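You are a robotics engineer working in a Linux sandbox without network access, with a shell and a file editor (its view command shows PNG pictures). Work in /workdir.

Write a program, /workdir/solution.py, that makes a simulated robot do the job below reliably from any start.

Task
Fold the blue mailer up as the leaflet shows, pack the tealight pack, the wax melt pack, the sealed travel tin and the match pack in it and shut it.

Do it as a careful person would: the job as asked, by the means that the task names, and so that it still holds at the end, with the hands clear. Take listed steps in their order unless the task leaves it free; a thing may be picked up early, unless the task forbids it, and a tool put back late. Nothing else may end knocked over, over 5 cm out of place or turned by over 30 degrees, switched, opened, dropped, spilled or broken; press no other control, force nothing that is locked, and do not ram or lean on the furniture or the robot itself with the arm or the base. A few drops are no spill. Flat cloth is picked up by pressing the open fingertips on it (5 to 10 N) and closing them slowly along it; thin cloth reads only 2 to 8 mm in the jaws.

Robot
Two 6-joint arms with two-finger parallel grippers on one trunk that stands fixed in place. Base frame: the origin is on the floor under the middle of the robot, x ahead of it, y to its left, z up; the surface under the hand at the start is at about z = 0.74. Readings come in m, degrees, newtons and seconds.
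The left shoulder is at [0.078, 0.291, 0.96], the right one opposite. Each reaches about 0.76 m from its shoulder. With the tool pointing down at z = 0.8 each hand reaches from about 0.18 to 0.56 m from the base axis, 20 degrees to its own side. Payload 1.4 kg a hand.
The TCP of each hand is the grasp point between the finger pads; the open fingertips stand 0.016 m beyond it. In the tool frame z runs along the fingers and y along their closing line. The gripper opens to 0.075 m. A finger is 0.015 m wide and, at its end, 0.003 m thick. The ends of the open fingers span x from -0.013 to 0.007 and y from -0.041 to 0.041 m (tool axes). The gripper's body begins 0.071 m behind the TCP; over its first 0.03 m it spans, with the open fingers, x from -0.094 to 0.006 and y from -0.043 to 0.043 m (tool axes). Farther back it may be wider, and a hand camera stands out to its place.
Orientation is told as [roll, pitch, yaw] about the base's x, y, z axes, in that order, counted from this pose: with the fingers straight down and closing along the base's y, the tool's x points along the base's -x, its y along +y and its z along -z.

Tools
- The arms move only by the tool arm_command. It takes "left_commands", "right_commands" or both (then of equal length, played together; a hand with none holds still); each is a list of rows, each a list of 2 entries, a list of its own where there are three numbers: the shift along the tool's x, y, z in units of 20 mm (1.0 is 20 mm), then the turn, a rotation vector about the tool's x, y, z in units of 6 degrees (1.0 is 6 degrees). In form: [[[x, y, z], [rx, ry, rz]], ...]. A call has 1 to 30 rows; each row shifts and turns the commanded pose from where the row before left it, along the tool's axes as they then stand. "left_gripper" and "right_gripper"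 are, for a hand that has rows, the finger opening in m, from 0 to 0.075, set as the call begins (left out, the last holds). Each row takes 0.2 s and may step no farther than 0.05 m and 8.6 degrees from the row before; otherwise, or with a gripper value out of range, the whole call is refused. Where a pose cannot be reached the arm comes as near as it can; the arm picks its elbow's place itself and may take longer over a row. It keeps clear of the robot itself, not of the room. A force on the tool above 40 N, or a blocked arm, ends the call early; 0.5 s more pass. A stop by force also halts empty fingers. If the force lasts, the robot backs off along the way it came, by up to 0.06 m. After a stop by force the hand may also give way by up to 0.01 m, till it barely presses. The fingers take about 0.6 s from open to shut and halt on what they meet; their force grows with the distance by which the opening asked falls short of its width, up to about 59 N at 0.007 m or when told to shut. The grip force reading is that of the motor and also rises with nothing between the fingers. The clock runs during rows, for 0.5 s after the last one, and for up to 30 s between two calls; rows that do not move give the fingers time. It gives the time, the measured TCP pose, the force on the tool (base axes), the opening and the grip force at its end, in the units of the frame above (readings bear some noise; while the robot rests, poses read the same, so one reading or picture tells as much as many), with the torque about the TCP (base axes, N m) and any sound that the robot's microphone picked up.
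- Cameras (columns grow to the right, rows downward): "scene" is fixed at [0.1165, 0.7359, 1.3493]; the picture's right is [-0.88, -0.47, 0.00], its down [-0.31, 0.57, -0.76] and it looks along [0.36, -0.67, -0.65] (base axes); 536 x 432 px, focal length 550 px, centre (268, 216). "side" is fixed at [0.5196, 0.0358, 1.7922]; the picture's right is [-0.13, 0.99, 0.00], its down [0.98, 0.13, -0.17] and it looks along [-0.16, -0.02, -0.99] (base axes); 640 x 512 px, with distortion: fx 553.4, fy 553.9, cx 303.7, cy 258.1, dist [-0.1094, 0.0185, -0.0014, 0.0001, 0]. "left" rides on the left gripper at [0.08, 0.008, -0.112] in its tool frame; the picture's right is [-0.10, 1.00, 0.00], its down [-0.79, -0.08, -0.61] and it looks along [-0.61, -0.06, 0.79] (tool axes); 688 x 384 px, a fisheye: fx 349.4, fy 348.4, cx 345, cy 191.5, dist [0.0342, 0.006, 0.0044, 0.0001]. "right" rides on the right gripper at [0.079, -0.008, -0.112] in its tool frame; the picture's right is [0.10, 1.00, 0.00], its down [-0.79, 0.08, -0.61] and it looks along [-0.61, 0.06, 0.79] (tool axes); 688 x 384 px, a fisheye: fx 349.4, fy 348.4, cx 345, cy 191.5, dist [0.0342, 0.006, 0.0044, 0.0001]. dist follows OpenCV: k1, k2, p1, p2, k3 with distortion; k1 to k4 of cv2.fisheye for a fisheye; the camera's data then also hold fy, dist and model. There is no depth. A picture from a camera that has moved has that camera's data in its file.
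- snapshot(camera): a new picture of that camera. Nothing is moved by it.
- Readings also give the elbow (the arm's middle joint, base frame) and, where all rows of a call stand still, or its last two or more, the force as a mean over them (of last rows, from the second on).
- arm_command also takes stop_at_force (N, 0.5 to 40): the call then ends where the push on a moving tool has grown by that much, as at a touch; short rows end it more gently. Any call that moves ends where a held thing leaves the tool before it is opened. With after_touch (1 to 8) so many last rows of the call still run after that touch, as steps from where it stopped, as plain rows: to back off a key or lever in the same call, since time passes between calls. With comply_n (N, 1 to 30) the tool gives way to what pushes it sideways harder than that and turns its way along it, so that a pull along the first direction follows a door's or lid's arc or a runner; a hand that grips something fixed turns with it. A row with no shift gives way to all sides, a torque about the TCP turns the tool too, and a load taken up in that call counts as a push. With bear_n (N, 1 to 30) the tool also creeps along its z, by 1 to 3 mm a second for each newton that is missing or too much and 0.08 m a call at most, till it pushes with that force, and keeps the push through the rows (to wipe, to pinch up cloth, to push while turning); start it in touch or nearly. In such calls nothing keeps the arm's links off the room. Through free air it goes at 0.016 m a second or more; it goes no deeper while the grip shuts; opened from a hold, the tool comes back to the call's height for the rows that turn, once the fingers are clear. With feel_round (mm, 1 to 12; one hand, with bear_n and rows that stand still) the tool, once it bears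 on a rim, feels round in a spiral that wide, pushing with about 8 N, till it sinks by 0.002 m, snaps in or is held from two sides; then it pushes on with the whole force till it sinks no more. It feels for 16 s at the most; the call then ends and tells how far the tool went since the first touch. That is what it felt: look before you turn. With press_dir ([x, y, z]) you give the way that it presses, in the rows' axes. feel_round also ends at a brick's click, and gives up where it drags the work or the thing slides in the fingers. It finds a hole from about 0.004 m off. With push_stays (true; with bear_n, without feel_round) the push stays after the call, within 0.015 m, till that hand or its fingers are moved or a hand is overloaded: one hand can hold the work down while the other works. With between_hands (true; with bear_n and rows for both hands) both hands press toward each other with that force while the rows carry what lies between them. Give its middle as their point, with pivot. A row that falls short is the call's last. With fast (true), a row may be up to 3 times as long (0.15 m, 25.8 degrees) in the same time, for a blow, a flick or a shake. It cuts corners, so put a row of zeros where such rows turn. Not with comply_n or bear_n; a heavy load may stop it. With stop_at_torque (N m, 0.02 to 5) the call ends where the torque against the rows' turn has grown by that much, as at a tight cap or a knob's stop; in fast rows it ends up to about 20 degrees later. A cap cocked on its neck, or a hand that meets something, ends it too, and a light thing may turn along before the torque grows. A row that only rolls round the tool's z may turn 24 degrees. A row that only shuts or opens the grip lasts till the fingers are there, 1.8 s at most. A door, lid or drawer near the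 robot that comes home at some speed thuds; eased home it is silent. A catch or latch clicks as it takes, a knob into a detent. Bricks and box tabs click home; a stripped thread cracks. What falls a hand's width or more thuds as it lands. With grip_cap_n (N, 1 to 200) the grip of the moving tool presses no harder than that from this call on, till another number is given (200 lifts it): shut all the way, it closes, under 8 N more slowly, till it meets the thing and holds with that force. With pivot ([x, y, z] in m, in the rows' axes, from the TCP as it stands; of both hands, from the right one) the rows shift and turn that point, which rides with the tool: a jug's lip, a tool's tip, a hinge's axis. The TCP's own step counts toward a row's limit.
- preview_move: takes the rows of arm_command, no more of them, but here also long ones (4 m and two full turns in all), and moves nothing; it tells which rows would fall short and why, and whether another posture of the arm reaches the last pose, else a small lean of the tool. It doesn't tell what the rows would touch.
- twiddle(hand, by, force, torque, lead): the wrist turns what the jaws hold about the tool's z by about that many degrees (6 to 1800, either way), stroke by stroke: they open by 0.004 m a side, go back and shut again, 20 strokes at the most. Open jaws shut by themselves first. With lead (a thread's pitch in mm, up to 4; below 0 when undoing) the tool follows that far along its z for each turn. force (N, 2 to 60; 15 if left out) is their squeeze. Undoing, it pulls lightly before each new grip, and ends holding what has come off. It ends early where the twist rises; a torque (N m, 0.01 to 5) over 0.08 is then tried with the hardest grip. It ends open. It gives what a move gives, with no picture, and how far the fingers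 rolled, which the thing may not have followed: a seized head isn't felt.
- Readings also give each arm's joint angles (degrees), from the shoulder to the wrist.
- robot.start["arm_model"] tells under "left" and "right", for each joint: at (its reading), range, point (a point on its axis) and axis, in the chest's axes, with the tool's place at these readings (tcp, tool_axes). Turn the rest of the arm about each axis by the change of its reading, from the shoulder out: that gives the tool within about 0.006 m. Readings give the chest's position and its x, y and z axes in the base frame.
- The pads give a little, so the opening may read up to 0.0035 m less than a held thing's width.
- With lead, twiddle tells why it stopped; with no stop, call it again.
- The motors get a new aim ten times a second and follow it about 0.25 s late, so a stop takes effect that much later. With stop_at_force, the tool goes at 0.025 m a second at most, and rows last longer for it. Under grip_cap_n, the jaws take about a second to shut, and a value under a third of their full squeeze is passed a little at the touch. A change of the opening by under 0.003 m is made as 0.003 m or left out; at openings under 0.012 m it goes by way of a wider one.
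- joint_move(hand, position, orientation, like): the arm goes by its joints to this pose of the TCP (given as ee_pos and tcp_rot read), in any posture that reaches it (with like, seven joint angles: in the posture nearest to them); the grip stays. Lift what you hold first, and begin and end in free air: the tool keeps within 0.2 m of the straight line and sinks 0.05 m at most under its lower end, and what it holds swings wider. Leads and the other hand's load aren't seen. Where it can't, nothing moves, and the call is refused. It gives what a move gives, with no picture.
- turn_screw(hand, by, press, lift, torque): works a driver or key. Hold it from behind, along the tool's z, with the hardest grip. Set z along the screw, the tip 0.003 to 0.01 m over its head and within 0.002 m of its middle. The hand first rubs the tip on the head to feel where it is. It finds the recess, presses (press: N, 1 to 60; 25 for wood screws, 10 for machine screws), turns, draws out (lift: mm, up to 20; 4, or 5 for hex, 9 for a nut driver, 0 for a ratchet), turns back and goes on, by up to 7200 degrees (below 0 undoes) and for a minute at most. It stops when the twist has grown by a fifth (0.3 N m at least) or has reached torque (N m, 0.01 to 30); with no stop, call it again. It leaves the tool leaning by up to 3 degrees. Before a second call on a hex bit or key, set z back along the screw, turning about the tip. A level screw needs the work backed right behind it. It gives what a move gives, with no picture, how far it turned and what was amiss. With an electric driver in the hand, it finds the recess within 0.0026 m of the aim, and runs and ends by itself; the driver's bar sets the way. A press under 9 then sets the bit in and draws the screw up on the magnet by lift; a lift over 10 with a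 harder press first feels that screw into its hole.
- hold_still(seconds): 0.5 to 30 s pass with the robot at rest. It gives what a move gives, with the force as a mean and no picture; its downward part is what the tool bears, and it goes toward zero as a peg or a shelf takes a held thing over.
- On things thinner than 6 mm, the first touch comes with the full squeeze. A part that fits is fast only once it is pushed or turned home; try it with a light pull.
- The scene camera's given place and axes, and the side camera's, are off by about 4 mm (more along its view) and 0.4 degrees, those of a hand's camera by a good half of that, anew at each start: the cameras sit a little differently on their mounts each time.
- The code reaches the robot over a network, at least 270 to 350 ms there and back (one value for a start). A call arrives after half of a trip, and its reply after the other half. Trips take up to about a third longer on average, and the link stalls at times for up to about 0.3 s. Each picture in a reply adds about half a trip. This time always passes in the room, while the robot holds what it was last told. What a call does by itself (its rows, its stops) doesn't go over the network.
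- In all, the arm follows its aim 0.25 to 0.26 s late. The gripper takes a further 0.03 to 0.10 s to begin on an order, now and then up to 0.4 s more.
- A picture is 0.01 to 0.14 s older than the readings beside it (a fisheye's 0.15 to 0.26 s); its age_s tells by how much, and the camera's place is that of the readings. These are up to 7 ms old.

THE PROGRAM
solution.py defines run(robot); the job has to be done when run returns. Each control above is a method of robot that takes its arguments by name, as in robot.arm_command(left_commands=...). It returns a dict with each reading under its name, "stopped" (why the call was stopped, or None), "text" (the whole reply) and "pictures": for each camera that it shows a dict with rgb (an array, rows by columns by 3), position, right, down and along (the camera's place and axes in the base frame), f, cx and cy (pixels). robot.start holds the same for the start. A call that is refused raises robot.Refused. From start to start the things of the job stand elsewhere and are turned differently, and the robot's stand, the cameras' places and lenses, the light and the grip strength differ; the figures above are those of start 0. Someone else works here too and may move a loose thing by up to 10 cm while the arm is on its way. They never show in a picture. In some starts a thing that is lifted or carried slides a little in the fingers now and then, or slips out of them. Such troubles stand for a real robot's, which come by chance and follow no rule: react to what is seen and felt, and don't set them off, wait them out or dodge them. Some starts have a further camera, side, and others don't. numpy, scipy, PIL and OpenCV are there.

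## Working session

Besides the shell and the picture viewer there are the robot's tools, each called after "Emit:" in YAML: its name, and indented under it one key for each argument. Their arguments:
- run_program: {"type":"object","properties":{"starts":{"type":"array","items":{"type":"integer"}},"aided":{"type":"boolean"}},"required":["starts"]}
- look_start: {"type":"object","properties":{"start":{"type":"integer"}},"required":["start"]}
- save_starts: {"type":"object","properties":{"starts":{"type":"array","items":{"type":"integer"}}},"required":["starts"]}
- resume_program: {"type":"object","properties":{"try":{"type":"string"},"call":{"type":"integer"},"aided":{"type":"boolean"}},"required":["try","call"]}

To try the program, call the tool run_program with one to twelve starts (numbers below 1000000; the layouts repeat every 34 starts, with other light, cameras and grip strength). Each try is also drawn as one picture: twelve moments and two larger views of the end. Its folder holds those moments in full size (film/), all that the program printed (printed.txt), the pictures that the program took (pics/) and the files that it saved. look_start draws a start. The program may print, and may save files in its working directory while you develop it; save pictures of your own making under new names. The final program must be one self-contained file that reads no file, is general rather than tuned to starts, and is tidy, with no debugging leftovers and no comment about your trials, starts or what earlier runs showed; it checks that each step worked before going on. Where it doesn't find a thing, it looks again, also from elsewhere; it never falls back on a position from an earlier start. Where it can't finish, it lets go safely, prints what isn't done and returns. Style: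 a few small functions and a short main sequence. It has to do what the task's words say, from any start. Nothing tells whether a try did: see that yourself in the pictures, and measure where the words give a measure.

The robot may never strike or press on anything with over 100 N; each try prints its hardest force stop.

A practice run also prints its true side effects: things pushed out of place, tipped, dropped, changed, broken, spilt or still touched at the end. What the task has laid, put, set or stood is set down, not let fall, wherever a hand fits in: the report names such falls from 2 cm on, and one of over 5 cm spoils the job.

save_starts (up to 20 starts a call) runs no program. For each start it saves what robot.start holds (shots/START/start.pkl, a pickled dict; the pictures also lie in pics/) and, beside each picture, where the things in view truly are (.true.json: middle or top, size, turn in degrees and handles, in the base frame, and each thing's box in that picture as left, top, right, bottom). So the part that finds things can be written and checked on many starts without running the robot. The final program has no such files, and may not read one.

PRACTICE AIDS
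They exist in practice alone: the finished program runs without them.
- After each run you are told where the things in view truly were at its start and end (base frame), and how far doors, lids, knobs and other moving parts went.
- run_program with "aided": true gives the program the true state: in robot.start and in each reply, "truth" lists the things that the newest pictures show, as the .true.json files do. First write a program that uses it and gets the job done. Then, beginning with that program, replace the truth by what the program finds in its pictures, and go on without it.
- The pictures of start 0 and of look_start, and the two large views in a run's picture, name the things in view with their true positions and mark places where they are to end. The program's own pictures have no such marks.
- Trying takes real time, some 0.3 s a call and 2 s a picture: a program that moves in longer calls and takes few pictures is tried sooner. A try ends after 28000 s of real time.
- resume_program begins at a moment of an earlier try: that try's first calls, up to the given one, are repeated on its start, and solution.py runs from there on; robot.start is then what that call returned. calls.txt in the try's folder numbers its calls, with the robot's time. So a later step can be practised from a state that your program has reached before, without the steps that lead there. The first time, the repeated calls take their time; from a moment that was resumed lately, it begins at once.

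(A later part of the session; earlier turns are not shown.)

Emit:
run_program:
  starts: [88,89,90,91,92,93,94,95,96,97,98,99]

```text
start 88: the program ran to its end; ended at 883 s after 504 calls; force stops 0; side effects: none; picture: runs/081_start88/film.png
truly, at the start (base frame, m): blue mailer middle [0.376, -0.058, 0.741], turned -92.0 degrees; tealight pack middle [0.576, 0.241, 0.749], turned 143.0 degrees; blue mailer inside top [0.38, -0.059, 0.743], turned -92.0 degrees; wax melt pack middle [0.363, 0.236, 0.749], turned 89.0 degrees; sealed travel tin middle [0.611, -0.248, 0.75], turned -15.0 degrees; match pack middle [0.514, -0.335, 0.748], turned 168.0 degrees; blue votive cup middle [0.39, -0.61, 0.766], turned -90.0 degrees; blue mailer left front ear middle [0.294, 0.061, 0.741], turned to -0.0 degrees (shut 90.0, open 0.0); blue mailer left outer wall middle [0.381, 0.064, 0.741], turned to -0.0 degrees (shut 90.0, open 0.0); blue mailer left wall top middle [0.382, 0.096, 0.741], turned to 0.0 degrees (shut 90.0, open 0.0); blue mailer front wall middle [0.289, -0.055, 0.741], turned to 0.0 degrees (shut 90.0, open 0.0); green votive cup middle [0.39, -0.71, 0.766], turned -90.0 degrees; blue mailer left inner wall middle [0.383, 0.128, 0.741], turned to 0.0 degrees (shut 90.0, open 0.0); white votive cup middle [0.49, -0.61, 0.766], turned -90.0 degrees; blue mailer left back ear middle [0.467, 0.055, 0.741], turned to 0.0 degrees (shut 90.0, open 0.0); red votive cup middle [0.49, -0.71, 0.766], turned -90.0 degrees
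truly, at the end (base frame, m): blue mailer left wall top middle [0.431, 0.098, 0.8], turned to 80.2 degrees (shut 90.0, open 0.0); blue mailer right wall top middle [0.422, -0.082, 0.8], turned to 81.7 degrees (shut 90.0, open 0.0); blue mailer left outer wall middle [0.431, 0.101, 0.771], turned to 89.6 degrees (shut 90.0, open 0.0); blue mailer left inner wall middle [0.431, 0.094, 0.772], turned to 99.0 degrees (shut 90.0, open 0.0); blue mailer right outer wall middle [0.422, -0.085, 0.771], turned to 89.6 degrees (shut 90.0, open 0.0); blue mailer right inner wall middle [0.422, -0.078, 0.772], turned to 97.5 degrees (shut 90.0, open 0.0); blue mailer right lid wing middle [0.423, -0.073, 0.776], turned to 90.9 degrees (shut 90.0, open 0.0); blue votive cup middle [0.39, -0.61, 0.766], turned -90.0 degrees; blue mailer front wall middle [0.367, 0.011, 0.77], turned to 89.2 degrees (shut 90.0, open 0.0); blue mailer tuck flap middle [0.37, 0.011, 0.769], turned to 88.4 degrees (shut 90.0, open 0.0); blue mailer lid middle [0.427, 0.008, 0.797], turned to 91.1 degrees (shut 90.0, open 0.0); white votive cup middle [0.49, -0.61, 0.766], turned -90.0 degrees; blue mailer back wall middle [0.485, 0.005, 0.771], turned to 91.2 degrees (shut 90.0, open 0.0); green votive cup middle [0.39, -0.71, 0.766], turned -90.0 degrees
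truly, parts that move: blue mailer left front ear turns from 90 (shut) to 0 (open) degrees: -0 at the start, -40.2 to 166.4 on the way, 89.5 at the end; blue mailer left outer wall turns from 90 (shut) to 0 (open) degrees: -0 at the start, -0 to 90.6 on the way, 89.6 at the end; blue mailer left wall top turns from 90 (shut) to 0 (open) degrees: 0 at the start, 0 to 99 on the way, 80.2 at the end; blue mailer front wall turns from 90 (shut) to 0 (open) degrees: 0 at the start, 0 to 150.5 on the way, 89.2 at the end; blue mailer left inner wall turns from 90 (shut) to 0 (open) degrees: 0 at the start, 0 to 110.5 on the way, 99 at the end; blue mailer left back ear turns from 90 (shut) to 0 (open) degrees: 0 at the start, -30.8 to 172 on the way, 89.5 at the end; blue mailer right inner wall turns from 90 (shut) to 0 (open) degrees: 0 at the start, 0 to 111.1 on the way, 97.5 at the end; blue mailer right wall top turns from 90 (shut) to 0 (open) degrees: 0 at the start, 0 to 98.9 on the way, 81.7 at the end

start 89: the program ran to its end; ended at 850 s after 463 calls; force stops 0; side effects: none; picture: runs/081_start89/film.png
truly, at the start (base frame, m): blue mailer middle [0.434, -0.039, 0.741], turned 24.0 degrees; tealight pack middle [0.564, 0.303, 0.749], turned -95.0 degrees; blue mailer inside top [0.432, -0.035, 0.743], turned 24.0 degrees; wax melt pack middle [0.317, 0.356, 0.749], turned 90.0 degrees; sealed travel tin middle [0.384, -0.351, 0.75], turned -119.0 degrees; match pack middle [0.347, -0.261, 0.748], turned 64.0 degrees; blue mailer lid middle [0.363, 0.121, 0.741], turned to -0.0 degrees (shut 90.0, open 0.0); blue mailer left lid wing middle [0.268, 0.08, 0.741], turned to 0.0 degrees (shut 90.0, open 0.0); blue mailer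 tuck flap middle [0.329, 0.196, 0.741], turned to -0.0 degrees (shut 90.0, open 0.0); blue mailer back wall middle [0.398, 0.042, 0.741], turned to -0.0 degrees (shut 90.0, open 0.0); blue mailer left inner wall middle [0.263, -0.114, 0.741], turned to 0.0 degrees (shut 90.0, open 0.0); blue mailer left wall top middle [0.292, -0.102, 0.741], turned to 0.0 degrees (shut 90.0, open 0.0); blue mailer left back ear middle [0.292, -0.007, 0.741], turned to 0.0 degrees (shut 90.0, open 0.0); blue mailer left front ear middle [0.363, -0.165, 0.741], turned to -0.0 degrees (shut 90.0, open 0.0); blue mailer left outer wall middle [0.321, -0.088, 0.741], turned to -0.0 degrees (shut 90.0, open 0.0); blue mailer right lid wing middle [0.457, 0.164, 0.741], turned to 0.0 degrees (shut 90.0, open 0.0)
truly, at the end (base frame, m): blue mailer middle [0.394, 0.001, 0.741], turned -89.0 degrees; blue votive cup middle [0.34, -0.51, 0.766], turned -90.0 degrees; blue mailer left wall top middle [0.393, 0.091, 0.8], turned to 80.8 degrees (shut 90.0, open 0.0); white votive cup middle [0.44, -0.51, 0.766], turned -90.0 degrees; blue mailer right wall top middle [0.395, -0.089, 0.8], turned to 80.5 degrees (shut 90.0, open 0.0); blue mailer left outer wall middle [0.393, 0.094, 0.771], turned to 89.6 degrees (shut 90.0, open 0.0); blue mailer left inner wall middle [0.393, 0.087, 0.772], turned to 98.4 degrees (shut 90.0, open 0.0); blue mailer right outer wall middle [0.395, -0.093, 0.771], turned to 89.6 degrees (shut 90.0, open 0.0); blue mailer right inner wall middle [0.395, -0.086, 0.772], turned to 98.7 degrees (shut 90.0, open 0.0); green votive cup middle [0.34, -0.61, 0.766], turned -90.0 degrees; red votive cup middle [0.44, -0.61, 0.766], turned -90.0 degrees; blue mailer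 front wall middle [0.335, 0.0, 0.77], turned to 89.2 degrees (shut 90.0, open 0.0); blue mailer lid middle [0.394, 0.001, 0.797], turned to 91.0 degrees (shut 90.0, open 0.0); blue mailer back wall middle [0.452, 0.002, 0.771], turned to 91.3 degrees (shut 90.0, open 0.0)
truly, parts that move: blue mailer lid turns from 90 (shut) to 0 (open) degrees: -0 at the start, -16.8 to 91 on the way, 91 at the end; blue mailer left lid wing turns from 90 (shut) to 0 (open) degrees: 0 at the start, 0 to 172 on the way, 92.6 at the end; blue mailer tuck flap turns from 90 (shut) to 0 (open) degrees: -0 at the start, -0 to 120.3 on the way, 88.5 at the end; blue mailer back wall turns from 90 (shut) to 0 (open) degrees: -0 at the start, -0 to 152.8 on the way, 91.3 at the end; blue mailer left inner wall turns from 90 (shut) to 0 (open) degrees: 0 at the start, 0 to 111.2 on the way, 98.4 at the end; blue mailer left wall top turns from 90 (shut) to 0 (open) degrees: 0 at the start, 0 to 98.9 on the way, 80.8 at the end; blue mailer left back ear turns from 90 (shut) to 0 (open) degrees: 0 at the start, -51.4 to 169.6 on the way, 89.5 at the end; blue mailer left front ear turns from 90 (shut) to 0 (open) degrees: -0 at the start, -34.1 to 166.2 on the way, 89.5 at the end

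start 90: the program ran to its end; ended at 860 s after 497 calls; force stops 0; side effects: none; picture: runs/081_start90/film.png
truly, at the start (base frame, m): blue mailer middle [0.482, -0.111, 0.741], turned 40.0 degrees; tealight pack middle [0.39, 0.343, 0.749], turned -53.0 degrees; blue mailer inside top [0.479, -0.108, 0.743], turned 40.0 degrees; wax melt pack middle [0.536, 0.276, 0.749], turned 137.0 degrees; sealed travel tin middle [0.385, -0.356, 0.75], turned -143.0 degrees; match pack middle [0.662, -0.305, 0.748], turned 161.0 degrees; blue mailer tuck flap middle [0.316, 0.085, 0.741], turned to -0.0 degrees (shut 90.0, open 0.0); blue mailer left back ear middle [0.337, -0.12, 0.741], turned to 0.0 degrees (shut 90.0, open 0.0); blue mailer left inner wall middle [0.339, -0.232, 0.741], turned to 0.0 degrees (shut 90.0, open 0.0); blue mailer left wall top middle [0.364, -0.211, 0.741], turned to 0.0 degrees (shut 90.0, open 0.0); blue mailer left outer wall middle [0.388, -0.19, 0.741], turned to -0.0 degrees (shut 90.0, open 0.0); blue mailer lid middle [0.369, 0.022, 0.741], turned to -0.0 degrees (shut 90.0, open 0.0); blue mailer left lid wing middle [0.289, -0.044, 0.741], turned to 0.0 degrees (shut 90.0, open 0.0); blue mailer right lid wing middle [0.447, 0.09, 0.741], turned to 0.0 degrees (shut 90.0, open 0.0); blue mailer left front ear middle [0.449, -0.252, 0.741], turned to -0.0 degrees (shut 90.0, open 0.0); blue mailer back wall middle [0.425, -0.044, 0.741], turned to -0.0 degrees (shut 90.0, open 0.0)
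truly, at the end (base frame, m): blue mailer middle [0.422, 0.009, 0.741], turned -92.0 degrees; blue votive cup middle [0.39, -0.51, 0.766], turned -90.0 degrees; blue mailer left wall top middle [0.425, 0.099, 0.8], turned to 80.3 degrees (shut 90.0, open 0.0); blue mailer right wall top middle [0.42, -0.081, 0.8], turned to 81.2 degrees (shut 90.0, open 0.0); blue mailer left outer wall middle [0.425, 0.102, 0.771], turned to 89.6 degrees (shut 90.0, open 0.0); blue mailer left inner wall middle [0.425, 0.095, 0.772], turned to 98.9 degrees (shut 90.0, open 0.0); blue mailer left lid wing middle [0.424, 0.091, 0.776], turned to 90.0 degrees (shut 90.0, open 0.0); blue mailer right outer wall middle [0.42, -0.085, 0.771], turned to 89.6 degrees (shut 90.0, open 0.0); blue mailer right inner wall middle [0.42, -0.078, 0.772], turned to 98.0 degrees (shut 90.0, open 0.0); white votive cup middle [0.49, -0.51, 0.766], turned -90.0 degrees; green votive cup middle [0.39, -0.61, 0.766], turned -90.0 degrees; blue mailer front wall middle [0.363, 0.01, 0.77], turned to 89.1 degrees (shut 90.0, open 0.0); blue mailer tuck flap middle [0.366, 0.01, 0.769], turned to 88.5 degrees (shut 90.0, open 0.0); blue mailer lid middle [0.423, 0.009, 0.797], turned to 91.0 degrees (shut 90.0, open 0.0); red votive cup middle [0.49, -0.61, 0.766], turned -90.0 degrees; blue mailer back wall middle [0.481, 0.007, 0.771], turned to 91.3 degrees (shut 90.0, open 0.0)
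truly, parts that move: blue mailer tuck flap turns from 90 (shut) to 0 (open) degrees: -0 at the start, -0 to 122.2 on the way, 88.5 at the end; blue mailer left back ear turns from 90 (shut) to 0 (open) degrees: 0 at the start, -29.4 to 168.8 on the way, 89.5 at the end; blue mailer left inner wall turns from 90 (shut) to 0 (open) degrees: 0 at the start, 0 to 111.1 on the way, 98.9 at the end; blue mailer left wall top turns from 90 (shut) to 0 (open) degrees: 0 at the start, 0 to 98.8 on the way, 80.3 at the end; blue mailer left outer wall turns from 90 (shut) to 0 (open) degrees: -0 at the start, -0 to 90.7 on the way, 89.6 at the end; blue mailer lid turns from 90 (shut) to 0 (open) degrees: -0 at the start, -8.5 to 91 on the way, 91 at the end; blue mailer left lid wing turns from 90 (shut) to 0 (open) degrees: 0 at the start, -1.4 to 172 on the way, 90 at the end; blue mailer right lid wing turns from 90 (shut) to 0 (open) degrees: 0 at the start, 0 to 172 on the way, 90.8 at the end

start 91: the program ran to its end; ended at 882 s after 473 calls; force stops 0; side effects: none; picture: runs/081_start91/film.png
truly, at the start (base frame, m): blue mailer middle [0.432, -0.011, 0.741], turned -21.0 degrees; tealight pack middle [0.401, 0.392, 0.749], turned -154.0 degrees; blue mailer inside top [0.434, -0.007, 0.743], turned -21.0 degrees; wax melt pack middle [0.31, 0.289, 0.749], turned -103.0 degrees; sealed travel tin middle [0.303, -0.325, 0.75], turned -39.0 degrees; match pack middle [0.367, -0.197, 0.748], turned -7.0 degrees; blue mailer left lid wing middle [0.397, 0.19, 0.741], turned to 0.0 degrees (shut 90.0, open 0.0); blue mailer front wall middle [0.401, -0.093, 0.741], turned to 0.0 degrees (shut 90.0, open 0.0); blue mailer left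 back ear middle [0.354, 0.111, 0.741], turned to 0.0 degrees (shut 90.0, open 0.0); blue mailer left front ear middle [0.293, -0.051, 0.741], turned to -0.0 degrees (shut 90.0, open 0.0); blue mailer right front ear middle [0.51, -0.133, 0.741], turned to -0.0 degrees (shut 90.0, open 0.0); blue mailer lid middle [0.494, 0.152, 0.741], turned to -0.0 degrees (shut 90.0, open 0.0); blue mailer left wall top middle [0.287, 0.044, 0.741], turned to 0.0 degrees (shut 90.0, open 0.0); blue mailer left inner wall middle [0.257, 0.055, 0.741], turned to 0.0 degrees (shut 90.0, open 0.0); blue mailer left outer wall middle [0.317, 0.032, 0.741], turned to -0.0 degrees (shut 90.0, open 0.0); blue mailer back wall middle [0.463, 0.072, 0.741], turned to -0.0 degrees (shut 90.0, open 0.0)
truly, at the end (base frame, m): blue mailer middle [0.416, 0.012, 0.741], turned -90.0 degrees; wax melt pack middle [0.398, 0.041, 0.752], turned -92.0 degrees; match pack middle [0.39, -0.031, 0.751], turned 89.0 degrees; blue votive cup middle [0.34, -0.51, 0.766], turned -90.0 degrees; blue mailer left wall top middle [0.416, 0.102, 0.8], turned to 80.5 degrees (shut 90.0, open 0.0); white votive cup middle [0.44, -0.51, 0.766], turned -90.0 degrees; blue mailer left outer wall middle [0.416, 0.105, 0.771], turned to 89.6 degrees (shut 90.0, open 0.0); blue mailer left lid wing middle [0.413, 0.092, 0.784], turned to 94.8 degrees (shut 90.0, open 0.0); blue mailer left inner wall middle [0.416, 0.098, 0.772], turned to 98.7 degrees (shut 90.0, open 0.0); blue mailer right wall top middle [0.417, -0.078, 0.8], turned to 80.8 degrees (shut 90.0, open 0.0); blue mailer right outer wall middle [0.417, -0.082, 0.771], turned to 89.6 degrees (shut 90.0, open 0.0); blue mailer right lid wing middle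 [0.414, -0.069, 0.784], turned to 92.4 degrees (shut 90.0, open 0.0); blue mailer right inner wall middle [0.417, -0.074, 0.772], turned to 98.4 degrees (shut 90.0, open 0.0); green votive cup middle [0.34, -0.61, 0.766], turned -90.0 degrees; blue mailer tuck flap middle [0.36, 0.012, 0.786], turned to 96.1 degrees (shut 90.0, open 0.0); red votive cup middle [0.44, -0.61, 0.766], turned -90.0 degrees
truly, parts that move: blue mailer left lid wing turns from 90 (shut) to 0 (open) degrees: 0 at the start, -0.6 to 172 on the way, 94.8 at the end; blue mailer front wall turns from 90 (shut) to 0 (open) degrees: 0 at the start, 0 to 146.9 on the way, 89.6 at the end; blue mailer left back ear turns from 90 (shut) to 0 (open) degrees: 0 at the start, -42.7 to 171.9 on the way, 89.5 at the end; blue mailer left front ear turns from 90 (shut) to 0 (open) degrees: -0 at the start, -27.9 to 166 on the way, 89.5 at the end; blue mailer right front ear turns from 90 (shut) to 0 (open) degrees: -0 at the start, -27.9 to 166.5 on the way, 89.5 at the end; blue mailer lid turns from 90 (shut) to 0 (open) degrees: -0 at the start, -13.5 to 83.4 on the way, 82.8 at the end; blue mailer left wall top turns from 90 (shut) to 0 (open) degrees: 0 at the start, 0 to 99.1 on the way, 80.5 at the end; blue mailer left inner wall turns from 90 (shut) to 0 (open) degrees: 0 at the start, 0 to 107 on the way, 98.7 at the end

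start 92: the program ran to its end; ended at 875 s after 497 calls; force stops 0; side effects: none; picture: runs/081_start92/film.png
truly, at the start (base frame, m): blue mailer middle [0.361, 0.126, 0.741], turned -79.0 degrees; tealight pack middle [0.409, 0.443, 0.749], turned 90.0 degrees; blue mailer inside top [0.365, 0.127, 0.743], turned -79.0 degrees; wax melt pack middle [0.562, 0.382, 0.749], turned -36.0 degrees; sealed travel tin middle [0.437, -0.213, 0.75], turned -43.0 degrees; match pack middle [0.517, -0.064, 0.748], turned -24.0 degrees; blue mailer right front ear middle [0.298, -0.004, 0.741], turned to -0.0 degrees (shut 90.0, open 0.0); blue mailer right outer wall middle [0.385, 0.006, 0.741], turned to -0.0 degrees (shut 90.0, open 0.0); blue mailer right wall top middle [0.391, -0.026, 0.741], turned to 0.0 degrees (shut 90.0, open 0.0); blue mailer front wall middle [0.275, 0.11, 0.741], turned to 0.0 degrees (shut 90.0, open 0.0); blue mailer left outer wall middle [0.338, 0.247, 0.741], turned to -0.0 degrees (shut 90.0, open 0.0); blue mailer left wall top middle [0.332, 0.278, 0.741], turned to 0.0 degrees (shut 90.0, open 0.0); blue mailer right inner wall middle [0.397, -0.057, 0.741], turned to 0.0 degrees (shut 90.0, open 0.0); blue mailer left front ear middle [0.254, 0.224, 0.741], turned to -0.0 degrees (shut 90.0, open 0.0); blue mailer left inner wall middle [0.325, 0.309, 0.741], turned to 0.0 degrees (shut 90.0, open 0.0); blue mailer left back ear middle [0.424, 0.257, 0.741], turned to 0.0 degrees (shut 90.0, open 0.0)
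truly, at the end (base frame, m): blue votive cup middle [0.39, -0.41, 0.766], turned -90.0 degrees; green votive cup middle [0.39, -0.51, 0.766], turned -90.0 degrees; white votive cup middle [0.49, -0.41, 0.766], turned -90.0 degrees; blue mailer left wall top middle [0.407, 0.093, 0.8], turned to 80.2 degrees (shut 90.0, open 0.0); blue mailer right wall top middle [0.415, -0.088, 0.8], turned to 80.6 degrees (shut 90.0, open 0.0); blue mailer left outer wall middle [0.407, 0.096, 0.771], turned to 89.6 degrees (shut 90.0, open 0.0); blue mailer left inner wall middle [0.407, 0.089, 0.772], turned to 98.9 degrees (shut 90.0, open 0.0); blue mailer right outer wall middle [0.415, -0.091, 0.771], turned to 89.6 degrees (shut 90.0, open 0.0); blue mailer right inner wall middle [0.415, -0.084, 0.772], turned to 98.6 degrees (shut 90.0, open 0.0); red votive cup middle [0.49, -0.51, 0.766], turned -90.0 degrees; blue mailer front wall middle [0.352, 0.0, 0.77], turned to 89.1 degrees (shut 90.0, open 0.0); blue mailer tuck flap middle [0.355, 0.0, 0.769], turned to 88.6 degrees (shut 90.0, open 0.0); blue mailer lid middle [0.411, 0.003, 0.797], turned to 91.0 degrees (shut 90.0, open 0.0); blue mailer back wall middle [0.469, 0.005, 0.771], turned to 91.3 degrees (shut 90.0, open 0.0)
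truly, parts that move: blue mailer right front ear turns from 90 (shut) to 0 (open) degrees: -0 at the start, -21.9 to 166.2 on the way, 89.5 at the end; blue mailer right outer wall turns from 90 (shut) to 0 (open) degrees: -0 at the start, -0 to 90.6 on the way, 89.6 at the end; blue mailer right wall top turns from 90 (shut) to 0 (open) degrees: 0 at the start, 0 to 99 on the way, 80.6 at the end; blue mailer front wall turns from 90 (shut) to 0 (open) degrees: 0 at the start, 0 to 144.5 on the way, 89.1 at the end; blue mailer left outer wall turns from 90 (shut) to 0 (open) degrees: -0 at the start, -0 to 90.6 on the way, 89.6 at the end; blue mailer left wall top turns from 90 (shut) to 0 (open) degrees: 0 at the start, 0 to 98.8 on the way, 80.2 at the end; blue mailer right inner wall turns from 90 (shut) to 0 (open) degrees: 0 at the start, 0 to 111.1 on the way, 98.6 at the end; blue mailer left front ear turns from 90 (shut) to 0 (open) degrees: -0 at the start, -21.9 to 165.9 on the way, 89.5 at the end

start 93: the program ran to its end; ended at 976 s after 565 calls; force stops 0; side effects: none; picture: runs/081_start93/film.png
truly, at the start (base frame, m): blue mailer middle [0.457, 0.11, 0.741], turned -88.0 degrees; tealight pack middle [0.566, 0.313, 0.749], turned 149.0 degrees; blue mailer inside top [0.461, 0.11, 0.743], turned -88.0 degrees; wax melt pack middle [0.371, 0.403, 0.749], turned 166.0 degrees; sealed travel tin middle [0.634, -0.186, 0.75], turned -155.0 degrees; match pack middle [0.487, -0.231, 0.748], turned -86.0 degrees; blue mailer left front ear middle [0.366, 0.223, 0.741], turned to -0.0 degrees (shut 90.0, open 0.0); blue mailer front wall middle [0.369, 0.107, 0.741], turned to 0.0 degrees (shut 90.0, open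 0.0); blue mailer left outer wall middle [0.453, 0.233, 0.741], turned to -0.0 degrees (shut 90.0, open 0.0); blue mailer left wall top middle [0.452, 0.265, 0.741], turned to 0.0 degrees (shut 90.0, open 0.0); blue votive cup middle [0.44, -0.46, 0.766], turned -90.0 degrees; blue mailer left inner wall middle [0.45, 0.297, 0.741], turned to 0.0 degrees (shut 90.0, open 0.0); green votive cup middle [0.44, -0.56, 0.766], turned -90.0 degrees; blue mailer left back ear middle [0.54, 0.229, 0.741], turned to 0.0 degrees (shut 90.0, open 0.0); blue mailer right front ear middle [0.375, -0.009, 0.741], turned to -0.0 degrees (shut 90.0, open 0.0); blue mailer back wall middle [0.545, 0.113, 0.741], turned to -0.0 degrees (shut 90.0, open 0.0)
truly, at the end (base frame, m): wax melt pack middle [0.331, 0.06, 0.752], turned 82.0 degrees; match pack middle [0.338, -0.021, 0.751], turned -92.0 degrees; blue votive cup middle [0.44, -0.46, 0.766], turned -90.0 degrees; blue mailer left wall top middle [0.364, 0.11, 0.8], turned to 80.2 degrees (shut 90.0, open 0.0); blue mailer left outer wall middle [0.364, 0.114, 0.771], turned to 89.6 degrees (shut 90.0, open 0.0); blue mailer left lid wing middle [0.361, 0.102, 0.785], turned to 92.1 degrees (shut 90.0, open 0.0); blue mailer left inner wall middle [0.364, 0.107, 0.772], turned to 99.0 degrees (shut 90.0, open 0.0); blue mailer right wall top middle [0.361, -0.07, 0.8], turned to 84.0 degrees (shut 90.0, open 0.0); blue mailer right outer wall middle [0.361, -0.073, 0.771], turned to 89.5 degrees (shut 90.0, open 0.0); blue mailer right lid wing middle [0.358, -0.061, 0.785], turned to 91.3 degrees (shut 90.0, open 0.0); green votive cup middle [0.44, -0.56, 0.766], turned -90.0 degrees; white votive cup middle [0.54, -0.46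, 0.766], turned -90.0 degrees; blue mailer tuck flap middle [0.307, 0.021, 0.787], turned to 96.1 degrees (shut 90.0, open 0.0); blue mailer lid middle [0.364, 0.02, 0.806], turned to 82.5 degrees (shut 90.0, open 0.0); blue mailer front wall middle [0.303, 0.021, 0.77], turned to 89.7 degrees (shut 90.0, open 0.0); blue mailer back wall middle [0.421, 0.019, 0.771], turned to 90.7 degrees (shut 90.0, open 0.0)
truly, parts that move: blue mailer left front ear turns from 90 (shut) to 0 (open) degrees: -0 at the start, -16.5 to 166.2 on the way, 89.5 at the end; blue mailer front wall turns from 90 (shut) to 0 (open) degrees: 0 at the start, 0 to 142.4 on the way, 89.7 at the end; blue mailer left outer wall turns from 90 (shut) to 0 (open) degrees: -0 at the start, -0 to 90.6 on the way, 89.6 at the end; blue mailer left wall top turns from 90 (shut) to 0 (open) degrees: 0 at the start, 0 to 98.8 on the way, 80.2 at the end; blue mailer left inner wall turns from 90 (shut) to 0 (open) degrees: 0 at the start, 0 to 111.1 on the way, 99 at the end; blue mailer left back ear turns from 90 (shut) to 0 (open) degrees: 0 at the start, -24.8 to 172 on the way, 89.5 at the end; blue mailer right front ear turns from 90 (shut) to 0 (open) degrees: -0 at the start, -16.5 to 165.5 on the way, 89.5 at the end; blue mailer back wall turns from 90 (shut) to 0 (open) degrees: -0 at the start, -0 to 145.3 on the way, 90.7 at the end

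start 94: the program ran to its end; ended at 882 s after 499 calls; force stops 0; side effects: none; picture: runs/081_start94/film.png
truly, at the start (base frame, m): blue mailer middle [0.469, -0.128, 0.741], turned -142.0 degrees; tealight pack middle [0.427, 0.141, 0.749], turned -77.0 degrees; blue mailer inside top [0.471, -0.131, 0.743], turned -142.0 degrees; wax melt pack middle [0.62, 0.143, 0.749], turned -128.0 degrees; sealed travel tin middle [0.395, -0.505, 0.75], turned -86.0 degrees; match pack middle [0.541, -0.435, 0.748], turned -177.0 degrees; blue mailer right front ear middle [0.324, -0.13, 0.741], turned to -0.0 degrees (shut 90.0, open 0.0); blue mailer front wall middle [0.415, -0.059, 0.741], turned to 0.0 degrees (shut 90.0, open 0.0); blue mailer right inner wall middle [0.321, -0.242, 0.741], turned to 0.0 degrees (shut 90.0, open 0.0); blue mailer right wall top middle [0.346, -0.223, 0.741], turned to 0.0 degrees (shut 90.0, open 0.0); blue mailer right outer wall middle [0.372, -0.203, 0.741], turned to -0.0 degrees (shut 90.0, open 0.0); blue mailer right back ear middle [0.43, -0.267, 0.741], turned to 0.0 degrees (shut 90.0, open 0.0); blue mailer left front ear middle [0.508, 0.012, 0.741], turned to -0.0 degrees (shut 90.0, open 0.0); blue mailer right lid wing middle [0.494, -0.33, 0.741], turned to 0.0 degrees (shut 90.0, open 0.0); blue mailer back wall middle [0.523, -0.198, 0.741], turned to -0.0 degrees (shut 90.0, open 0.0); blue mailer left outer wall middle [0.566, -0.053, 0.741], turned to -0.0 degrees (shut 90.0, open 0.0)
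truly, at the end (base frame, m): blue mailer middle [0.403, 0.001, 0.741], turned -87.0 degrees; blue mailer left wall top middle [0.398, 0.091, 0.8], turned to 80.3 degrees (shut 90.0, open 0.0); blue mailer right wall top middle [0.408, -0.089, 0.8], turned to 82.6 degrees (shut 90.0, open 0.0); blue mailer left outer wall middle [0.398, 0.094, 0.771], turned to 89.6 degrees (shut 90.0, open 0.0); blue mailer left inner wall middle [0.398, 0.087, 0.772], turned to 98.9 degrees (shut 90.0, open 0.0); blue mailer right outer wall middle [0.409, -0.093, 0.771], turned to 89.6 degrees (shut 90.0, open 0.0); blue mailer right inner wall middle [0.408, -0.086, 0.772], turned to 96.6 degrees (shut 90.0, open 0.0); blue mailer right lid wing middle [0.408, -0.081, 0.776], turned to 91.6 degrees (shut 90.0, open 0.0); blue mailer front wall middle [0.344, -0.003, 0.77], turned to 89.3 degrees (shut 90.0, open 0.0); blue votive cup middle [0.44, -0.61, 0.766], turned -90.0 degrees; blue mailer tuck flap middle [0.347, -0.003, 0.769], turned to 88.4 degrees (shut 90.0, open 0.0); blue mailer lid middle [0.404, 0.001, 0.797], turned to 91.2 degrees (shut 90.0, open 0.0); blue mailer back wall middle [0.461, 0.004, 0.771], turned to 91.1 degrees (shut 90.0, open 0.0); white votive cup middle [0.54, -0.61, 0.766], turned -90.0 degrees; green votive cup middle [0.44, -0.71, 0.766], turned -90.0 degrees
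truly, parts that move: blue mailer right front ear turns from 90 (shut) to 0 (open) degrees: -0 at the start, -27.9 to 166.7 on the way, 89.6 at the end; blue mailer front wall turns from 90 (shut) to 0 (open) degrees: 0 at the start, 0 to 146.8 on the way, 89.3 at the end; blue mailer right inner wall turns from 90 (shut) to 0 (open) degrees: 0 at the start, 0 to 110 on the way, 96.6 at the end; blue mailer right wall top turns from 90 (shut) to 0 (open) degrees: 0 at the start, 0 to 98.8 on the way, 82.6 at the end; blue mailer right outer wall turns from 90 (shut) to 0 (open) degrees: -0 at the start, -0 to 90.6 on the way, 89.6 at the end; blue mailer right back ear turns from 90 (shut) to 0 (open) degrees: 0 at the start, -49.2 to 172 on the way, 89.8 at the end; blue mailer left front ear turns from 90 (shut) to 0 (open) degrees: -0 at the start, -27.9 to 166.6 on the way, 89.5 at the end; blue mailer right lid wing turns from 90 (shut) to 0 (open) degrees: 0 at the start, 0 to 172 on the way, 91.6 at the end

start 95: the program ran to its end; ended at 1046 s after 587 calls; force stops 0; side effects: none; picture: runs/081_start95/film.png
truly, at the start (base frame, m): blue mailer middle [0.465, -0.037, 0.741], turned -107.0 degrees; tealight pack middle [0.529, 0.236, 0.749], turned -172.0 degrees; blue mailer inside top [0.469, -0.038, 0.743], turned -107.0 degrees; wax melt pack middle [0.635, 0.189, 0.749], turned -111.0 degrees; sealed travel tin middle [0.582, -0.395, 0.75], turned -132.0 degrees; match pack middle [0.583, -0.275, 0.748], turned -89.0 degrees; blue mailer right front ear middle [0.348, -0.122, 0.741], turned to -0.0 degrees (shut 90.0, open 0.0); blue mailer right wall top middle [0.419, -0.185, 0.741], turned to 0.0 degrees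 (shut 90.0, open 0.0); blue mailer right outer wall middle [0.429, -0.154, 0.741], turned to -0.0 degrees (shut 90.0, open 0.0); blue mailer right inner wall middle [0.41, -0.215, 0.741], turned to 0.0 degrees (shut 90.0, open 0.0); blue mailer right back ear middle [0.513, -0.174, 0.741], turned to 0.0 degrees (shut 90.0, open 0.0); blue mailer front wall middle [0.382, -0.011, 0.741], turned to 0.0 degrees (shut 90.0, open 0.0); blue mailer back wall middle [0.549, -0.064, 0.741], turned to -0.0 degrees (shut 90.0, open 0.0); blue mailer right lid wing middle [0.602, -0.188, 0.741], turned to 0.0 degrees (shut 90.0, open 0.0); blue mailer left front ear middle [0.417, 0.099, 0.741], turned to -0.0 degrees (shut 90.0, open 0.0); blue mailer left outer wall middle [0.502, 0.08, 0.741], turned to -0.0 degrees (shut 90.0, open 0.0)
truly, at the end (base frame, m): blue mailer middle [0.423, 0.009, 0.741], turned -90.0 degrees; blue mailer left wall top middle [0.423, 0.099, 0.8], turned to 80.6 degrees (shut 90.0, open 0.0); blue mailer left outer wall middle [0.423, 0.103, 0.771], turned to 89.6 degrees (shut 90.0, open 0.0); blue mailer left inner wall middle [0.423, 0.095, 0.772], turned to 98.6 degrees (shut 90.0, open 0.0); blue mailer left lid wing middle [0.423, 0.09, 0.776], turned to 93.6 degrees (shut 90.0, open 0.0); blue mailer right wall top middle [0.423, -0.081, 0.8], turned to 80.8 degrees (shut 90.0, open 0.0); blue mailer right outer wall middle [0.423, -0.084, 0.771], turned to 89.6 degrees (shut 90.0, open 0.0); blue mailer right inner wall middle [0.423, -0.077, 0.772], turned to 98.4 degrees (shut 90.0, open 0.0); blue mailer right lid wing middle [0.424, -0.072, 0.776], turned to 92.7 degrees (shut 90.0, open 0.0); blue votive cup middle [0.49, -0.56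, 0.766], turned -90.0 degrees; blue mailer front wall middle [0.364, 0.009, 0.77], turned to 89.4 degrees (shut 90.0, open 0.0); blue mailer tuck flap middle [0.367, 0.009, 0.769], turned to 88.0 degrees (shut 90.0, open 0.0); blue mailer lid middle [0.424, 0.009, 0.797], turned to 91.5 degrees (shut 90.0, open 0.0); blue mailer back wall middle [0.482, 0.009, 0.771], turned to 90.8 degrees (shut 90.0, open 0.0); white votive cup middle [0.59, -0.56, 0.766], turned -90.0 degrees; green votive cup middle [0.49, -0.66, 0.766], turned -90.0 degrees
truly, parts that move: blue mailer right front ear turns from 90 (shut) to 0 (open) degrees: -0 at the start, -33 to 166.9 on the way, 89.5 at the end; blue mailer right wall top turns from 90 (shut) to 0 (open) degrees: 0 at the start, 0 to 98.8 on the way, 80.8 at the end; blue mailer right outer wall turns from 90 (shut) to 0 (open) degrees: -0 at the start, -0.4 to 90.6 on the way, 89.6 at the end; blue mailer right inner wall turns from 90 (shut) to 0 (open) degrees: 0 at the start, 0 to 110.4 on the way, 98.4 at the end; blue mailer right back ear turns from 90 (shut) to 0 (open) degrees: 0 at the start, -39.1 to 172 on the way, 89.5 at the end; blue mailer front wall turns from 90 (shut) to 0 (open) degrees: 0 at the start, 0 to 148.3 on the way, 89.4 at the end; blue mailer back wall turns from 90 (shut) to 0 (open) degrees: -0 at the start, -0 to 149.5 on the way, 90.8 at the end; blue mailer right lid wing turns from 90 (shut) to 0 (open) degrees: 0 at the start, 0 to 172 on the way, 92.7 at the end

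start 96: the program ran to its end; ended at 862 s after 494 calls; force stops 0; side effects: none; picture: runs/081_start96/film.png
truly, at the start (base frame, m): blue mailer middle [0.436, 0.157, 0.741], turned -96.0 degrees; tealight pack middle [0.309, 0.392, 0.749], turned 171.0 degrees; blue mailer inside top [0.44, 0.157, 0.743], turned -96.0 degrees; wax melt pack middle [0.387, 0.495, 0.749], turned 122.0 degrees; sealed travel tin middle [0.377, -0.121, 0.75], turned -56.0 degrees; match pack middle [0.341, -0.215, 0.748], turned 155.0 degrees; blue mailer left front ear middle [0.361, 0.281, 0.741], turned to -0.0 degrees (shut 90.0, open 0.0); blue mailer left inner wall middle [0.455, 0.343, 0.741], turned to 0.0 degrees (shut 90.0, open 0.0); blue mailer left wall top middle [0.451, 0.311, 0.741], turned to 0.0 degrees (shut 90.0, open 0.0); blue mailer right front ear middle [0.338, 0.05, 0.741], turned to -0.0 degrees (shut 90.0, open 0.0); blue mailer left outer wall middle [0.448, 0.279, 0.741], turned to -0.0 degrees (shut 90.0, open 0.0); blue mailer right inner wall middle [0.417, -0.029, 0.741], turned to 0.0 degrees (shut 90.0, open 0.0); blue mailer right wall top middle [0.42, 0.003, 0.741], turned to 0.0 degrees (shut 90.0, open 0.0); blue mailer front wall middle [0.349, 0.166, 0.741], turned to 0.0 degrees (shut 90.0, open 0.0); blue mailer right outer wall middle [0.424, 0.035, 0.741], turned to -0.0 degrees (shut 90.0, open 0.0); blue mailer left back ear middle [0.534, 0.264, 0.741], turned to 0.0 degrees (shut 90.0, open 0.0)
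truly, at the end (base frame, m): blue votive cup middle [0.39, -0.41, 0.766], turned -90.0 degrees; green votive cup middle [0.39, -0.51, 0.766], turned -90.0 degrees; white votive cup middle [0.49, -0.41, 0.766], turned -90.0 degrees; blue mailer left wall top middle [0.416, 0.103, 0.8], turned to 80.7 degrees (shut 90.0, open 0.0); blue mailer left outer wall middle [0.416, 0.107, 0.771], turned to 89.6 degrees (shut 90.0, open 0.0); blue mailer right wall top middle [0.413, -0.077, 0.8], turned to 81.0 degrees (shut 90.0, open 0.0); blue mailer left inner wall middle [0.416, 0.099, 0.772], turned to 98.5 degrees (shut 90.0, open 0.0); blue mailer right outer wall middle [0.413, -0.08, 0.771], turned to 89.6 degrees (shut 90.0, open 0.0); red votive cup middle [0.49, -0.51, 0.766], turned -90.0 degrees; blue mailer right inner wall middle [0.413, -0.073, 0.772], turned to 98.2 degrees (shut 90.0, open 0.0); blue mailer front wall middle [0.355, 0.014, 0.77], turned to 89.1 degrees (shut 90.0, open 0.0); blue mailer tuck flap middle [0.358, 0.014, 0.769], turned to 88.6 degrees (shut 90.0, open 0.0); blue mailer lid middle [0.415, 0.013, 0.797], turned to 91.0 degrees (shut 90.0, open 0.0); blue mailer back wall middle [0.473, 0.012, 0.771], turned to 91.3 degrees (shut 90.0, open 0.0)
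truly, parts that move: blue mailer left front ear turns from 90 (shut) to 0 (open) degrees: -0 at the start, -33.2 to 166.3 on the way, 89.5 at the end; blue mailer left inner wall turns from 90 (shut) to 0 (open) degrees: 0 at the start, 0 to 107.7 on the way, 98.5 at the end; blue mailer left wall top turns from 90 (shut) to 0 (open) degrees: 0 at the start, 0 to 99.1 on the way, 80.7 at the end; blue mailer right front ear turns from 90 (shut) to 0 (open) degrees: -0 at the start, -33.2 to 165.6 on the way, 89.5 at the end; blue mailer left outer wall turns from 90 (shut) to 0 (open) degrees: -0 at the start, -0 to 90.6 on the way, 89.6 at the end; blue mailer right inner wall turns from 90 (shut) to 0 (open) degrees: 0 at the start, 0 to 111.6 on the way, 98.2 at the end; blue mailer right wall top turns from 90 (shut) to 0 (open) degrees: 0 at the start, 0 to 98.8 on the way, 81 at the end; blue mailer front wall turns from 90 (shut) to 0 (open) degrees: 0 at the start, 0 to 148.4 on the way, 89.1 at the end

start 97: the program ran to its end; ended at 907 s after 500 calls; force stops 0; side effects: none; picture: runs/081_start97/film.png
truly, at the start (base frame, m): blue mailer middle [0.316, 0.024, 0.741], turned -106.0 degrees; tealight pack middle [0.594, 0.351, 0.749], turned -153.0 degrees; blue mailer inside top [0.32, 0.022, 0.743], turned -106.0 degrees; wax melt pack middle [0.469, 0.274, 0.749], turned -169.0 degrees; sealed travel tin middle [0.406, -0.231, 0.75], turned -178.0 degrees; match pack middle [0.39, -0.353, 0.748], turned 70.0 degrees; blue mailer right back ear middle [0.367, -0.112, 0.741], turned to 0.0 degrees (shut 90.0, open 0.0); blue mailer right wall top middle [0.273, -0.125, 0.741], turned to 0.0 degrees (shut 90.0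, open 0.0); blue mailer right inner wall middle [0.264, -0.156, 0.741], turned to 0.0 degrees (shut 90.0, open 0.0); blue mailer right outer wall middle [0.282, -0.094, 0.741], turned to -0.0 degrees (shut 90.0, open 0.0); blue mailer right lid wing middle [0.456, -0.125, 0.741], turned to 0.0 degrees (shut 90.0, open 0.0); blue mailer left front ear middle [0.265, 0.159, 0.741], turned to -0.0 degrees (shut 90.0, open 0.0); blue mailer left outer wall middle [0.35, 0.141, 0.741], turned to -0.0 degrees (shut 90.0, open 0.0); blue mailer back wall middle [0.401, -0.001, 0.741], turned to -0.0 degrees (shut 90.0, open 0.0); blue mailer left wall top middle [0.359, 0.172, 0.741], turned to 0.0 degrees (shut 90.0, open 0.0); blue mailer left inner wall middle [0.368, 0.203, 0.741], turned to 0.0 degrees (shut 90.0, open 0.0)
truly, at the end (base frame, m): blue mailer middle [0.4, 0.007, 0.741], turned -89.0 degrees; blue votive cup middle [0.34, -0.51, 0.766], turned -90.0 degrees; blue mailer left wall top middle [0.398, 0.097, 0.8], turned to 80.4 degrees (shut 90.0, open 0.0); white votive cup middle [0.44, -0.51, 0.766], turned -90.0 degrees; blue mailer right wall top middle [0.401, -0.083, 0.8], turned to 80.9 degrees (shut 90.0, open 0.0); blue mailer left outer wall middle [0.398, 0.1, 0.771], turned to 89.6 degrees (shut 90.0, open 0.0); blue mailer left inner wall middle [0.398, 0.093, 0.772], turned to 98.8 degrees (shut 90.0, open 0.0); blue mailer left lid wing middle [0.398, 0.088, 0.776], turned to 91.3 degrees (shut 90.0, open 0.0); blue mailer right outer wall middle [0.401, -0.087, 0.771], turned to 89.6 degrees (shut 90.0, open 0.0); blue mailer right inner wall middle [0.401, -0.08, 0.772], turned to 98.3 degrees (shut 90.0, open 0.0); green votive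 cup middle [0.34, -0.61, 0.766], turned -90.0 degrees; blue mailer front wall middle [0.34, 0.006, 0.77], turned to 89.2 degrees (shut 90.0, open 0.0); red votive cup middle [0.44, -0.61, 0.766], turned -90.0 degrees; blue mailer lid middle [0.4, 0.007, 0.797], turned to 91.1 degrees (shut 90.0, open 0.0); blue mailer back wall middle [0.458, 0.008, 0.771], turned to 91.2 degrees (shut 90.0, open 0.0)
truly, parts that move: blue mailer right back ear turns from 90 (shut) to 0 (open) degrees: 0 at the start, -64.9 to 172 on the way, 89.5 at the end; blue mailer right wall top turns from 90 (shut) to 0 (open) degrees: 0 at the start, 0 to 99 on the way, 80.9 at the end; blue mailer right inner wall turns from 90 (shut) to 0 (open) degrees: 0 at the start, 0 to 110.9 on the way, 98.3 at the end; blue mailer right outer wall turns from 90 (shut) to 0 (open) degrees: -0 at the start, -0 to 90.6 on the way, 89.6 at the end; blue mailer right lid wing turns from 90 (shut) to 0 (open) degrees: 0 at the start, 0 to 172 on the way, 90.9 at the end; blue mailer left front ear turns from 90 (shut) to 0 (open) degrees: -0 at the start, -28.9 to 166.9 on the way, 89.5 at the end; blue mailer left outer wall turns from 90 (shut) to 0 (open) degrees: -0 at the start, -0 to 90.6 on the way, 89.6 at the end; blue mailer back wall turns from 90 (shut) to 0 (open) degrees: -0 at the start, -0 to 156.8 on the way, 91.2 at the end

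start 98: the program ran to its end; ended at 901 s after 500 calls; force stops 0; side effects: none; picture: runs/081_start98/film.png
truly, at the start (base frame, m): blue mailer middle [0.452, 0.168, 0.741], turned 84.0 degrees; tealight pack middle [0.293, 0.424, 0.749], turned -20.0 degrees; blue mailer inside top [0.448, 0.168, 0.743], turned 84.0 degrees; wax melt pack middle [0.402, 0.448, 0.749], turned 103.0 degrees; sealed travel tin middle [0.352, -0.204, 0.75], turned 91.0 degrees; match pack middle [0.505, -0.139, 0.748], turned -87.0 degrees; blue mailer right lid wing middle [0.289, 0.29, 0.741], turned to 0.0 degrees (shut 90.0, open 0.0); blue mailer right back ear middle [0.379, 0.293, 0.741], turned to 0.0 degrees (shut 90.0, open 0.0); blue mailer left lid wing middle [0.266, 0.084, 0.741], turned to 0.0 degrees (shut 90.0, open 0.0); blue mailer left back ear middle [0.353, 0.062, 0.741], turned to 0.0 degrees (shut 90.0, open 0.0); blue mailer lid middle [0.279, 0.187, 0.741], turned to -0.0 degrees (shut 90.0, open 0.0); blue mailer back wall middle [0.365, 0.177, 0.741], turned to -0.0 degrees (shut 90.0, open 0.0); blue mailer right outer wall middle [0.466, 0.289, 0.741], turned to -0.0 degrees (shut 90.0, open 0.0); blue mailer right wall top middle [0.469, 0.322, 0.741], turned to 0.0 degrees (shut 90.0, open 0.0); blue mailer right inner wall middle [0.473, 0.353, 0.741], turned to 0.0 degrees (shut 90.0, open 0.0); blue mailer left inner wall middle [0.432, -0.018, 0.741], turned to 0.0 degrees (shut 90.0, open 0.0)
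truly, at the end (base frame, m): blue votive cup middle [0.34, -0.46, 0.766], turned -90.0 degrees; white votive cup middle [0.44, -0.46, 0.766], turned -90.0 degrees; green votive cup middle [0.34, -0.56, 0.766], turned -90.0 degrees; blue mailer left wall top middle [0.41, 0.093, 0.8], turned to 80.0 degrees (shut 90.0, open 0.0); blue mailer right wall top middle [0.406, -0.088, 0.8], turned to 82.2 degrees (shut 90.0, open 0.0); blue mailer left outer wall middle [0.41, 0.096, 0.771], turned to 89.6 degrees (shut 90.0, open 0.0); blue mailer right outer wall middle [0.406, -0.091, 0.771], turned to 89.6 degrees (shut 90.0, open 0.0); blue mailer left inner wall middle [0.409, 0.089, 0.772], turned to 99.2 degrees (shut 90.0, open 0.0); blue mailer right inner wall middle [0.406, -0.084, 0.772], turned to 97.0 degrees (shut 90.0, open 0.0); red votive cup middle [0.44, -0.56, 0.766], turned -90.0 degrees; blue mailer front wall middle [0.348, 0.004, 0.77], turned to 89.2 degrees (shut 90.0, open 0.0); blue mailer lid middle [0.408, 0.002, 0.797], turned to 91.1 degrees (shut 90.0, open 0.0); blue mailer back wall middle [0.466, 0.001, 0.771], turned to 91.2 degrees (shut 90.0, open 0.0)
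truly, parts that move: blue mailer right lid wing turns from 90 (shut) to 0 (open) degrees: 0 at the start, 0 to 172 on the way, 92.3 at the end; blue mailer right back ear turns from 90 (shut) to 0 (open) degrees: 0 at the start, -49.6 to 169.9 on the way, 89.5 at the end; blue mailer left lid wing turns from 90 (shut) to 0 (open) degrees: 0 at the start, -1.2 to 172 on the way, 92.4 at the end; blue mailer left back ear turns from 90 (shut) to 0 (open) degrees: 0 at the start, -49.6 to 172 on the way, 89.5 at the end; blue mailer lid turns from 90 (shut) to 0 (open) degrees: -0 at the start, -16.4 to 91.1 on the way, 91.1 at the end; blue mailer back wall turns from 90 (shut) to 0 (open) degrees: -0 at the start, -0 to 152.2 on the way, 91.2 at the end; blue mailer right outer wall turns from 90 (shut) to 0 (open) degrees: -0 at the start, -0.4 to 90.6 on the way, 89.6 at the end; blue mailer right wall top turns from 90 (shut) to 0 (open) degrees: 0 at the start, 0 to 99 on the way, 82.2 at the end

start 99: the program ran to its end; ended at 875 s after 481 calls; force stops 0; side effects: none; picture: runs/081_start99/film.png
truly, at the start (base frame, m): blue mailer middle [0.341, -0.089, 0.741], turned -69.0 degrees; tealight pack middle [0.437, 0.295, 0.749], turned 21.0 degrees; blue mailer inside top [0.344, -0.088, 0.743], turned -69.0 degrees; wax melt pack middle [0.296, 0.184, 0.749], turned -72.0 degrees; sealed travel tin middle [0.397, -0.4, 0.75], turned 99.0 degrees; match pack middle [0.577, -0.253, 0.748], turned -173.0 degrees; blue mailer left wall top middle [0.285, 0.055, 0.741], turned to 0.0 degrees (shut 90.0, open 0.0); blue mailer left outer wall middle [0.297, 0.025, 0.741], turned to -0.0 degrees (shut 90.0, open 0.0); blue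 mailer left inner wall middle [0.274, 0.085, 0.741], turned to 0.0 degrees (shut 90.0, open 0.0); blue mailer left front ear middle [0.218, -0.012, 0.741], turned to -0.0 degrees (shut 90.0, open 0.0); blue mailer front wall middle [0.259, -0.121, 0.741], turned to 0.0 degrees (shut 90.0, open 0.0); blue mailer right front ear middle [0.301, -0.229, 0.741], turned to -0.0 degrees (shut 90.0, open 0.0); blue mailer left back ear middle [0.38, 0.05, 0.741], turned to 0.0 degrees (shut 90.0, open 0.0); blue mailer right outer wall middle [0.385, -0.204, 0.741], turned to -0.0 degrees (shut 90.0, open 0.0); blue mailer right wall top middle [0.396, -0.234, 0.741], turned to 0.0 degrees (shut 90.0, open 0.0); blue mailer right inner wall middle [0.408, -0.264, 0.741], turned to 0.0 degrees (shut 90.0, open 0.0)
truly, at the end (base frame, m): blue mailer left wall top middle [0.402, 0.096, 0.8], turned to 80.7 degrees (shut 90.0, open 0.0); blue votive cup middle [0.34, -0.56, 0.766], turned -90.0 degrees; blue mailer right wall top middle [0.411, -0.084, 0.8], turned to 82.1 degrees (shut 90.0, open 0.0); blue mailer left outer wall middle [0.402, 0.1, 0.771], turned to 89.6 degrees (shut 90.0, open 0.0); blue mailer left inner wall middle [0.402, 0.092, 0.772], turned to 98.5 degrees (shut 90.0, open 0.0); blue mailer right outer wall middle [0.411, -0.087, 0.771], turned to 89.6 degrees (shut 90.0, open 0.0); blue mailer right inner wall middle [0.411, -0.08, 0.772], turned to 97.2 degrees (shut 90.0, open 0.0); blue mailer right lid wing middle [0.41, -0.075, 0.776], turned to 90.8 degrees (shut 90.0, open 0.0); white votive cup middle [0.44, -0.56, 0.766], turned -90.0 degrees; blue mailer front wall middle [0.347, 0.003, 0.77], turned to 89.1 degrees (shut 90.0, open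 0.0); blue mailer tuck flap middle [0.35, 0.003, 0.769], turned to 88.6 degrees (shut 90.0, open 0.0); blue mailer lid middle [0.407, 0.006, 0.797], turned to 91.0 degrees (shut 90.0, open 0.0); green votive cup middle [0.34, -0.66, 0.766], turned -90.0 degrees; blue mailer back wall middle [0.465, 0.009, 0.771], turned to 91.3 degrees (shut 90.0, open 0.0); red votive cup middle [0.44, -0.66, 0.766], turned -90.0 degrees
truly, parts that move: blue mailer left wall top turns from 90 (shut) to 0 (open) degrees: 0 at the start, 0 to 99 on the way, 80.7 at the end; blue mailer left outer wall turns from 90 (shut) to 0 (open) degrees: -0 at the start, -0 to 90.6 on the way, 89.6 at the end; blue mailer left inner wall turns from 90 (shut) to 0 (open) degrees: 0 at the start, 0 to 108.2 on the way, 98.5 at the end; blue mailer left front ear turns from 90 (shut) to 0 (open) degrees: -0 at the start, -27.9 to 166.4 on the way, 89.5 at the end; blue mailer front wall turns from 90 (shut) to 0 (open) degrees: 0 at the start, 0 to 146.7 on the way, 89.1 at the end; blue mailer right front ear turns from 90 (shut) to 0 (open) degrees: -0 at the start, -27.9 to 166.5 on the way, 89.5 at the end; blue mailer left back ear turns from 90 (shut) to 0 (open) degrees: 0 at the start, -49.1 to 172 on the way, 89.5 at the end; blue mailer right outer wall turns from 90 (shut) to 0 (open) degrees: -0 at the start, -0 to 90.6 on the way, 89.6 at the end
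```

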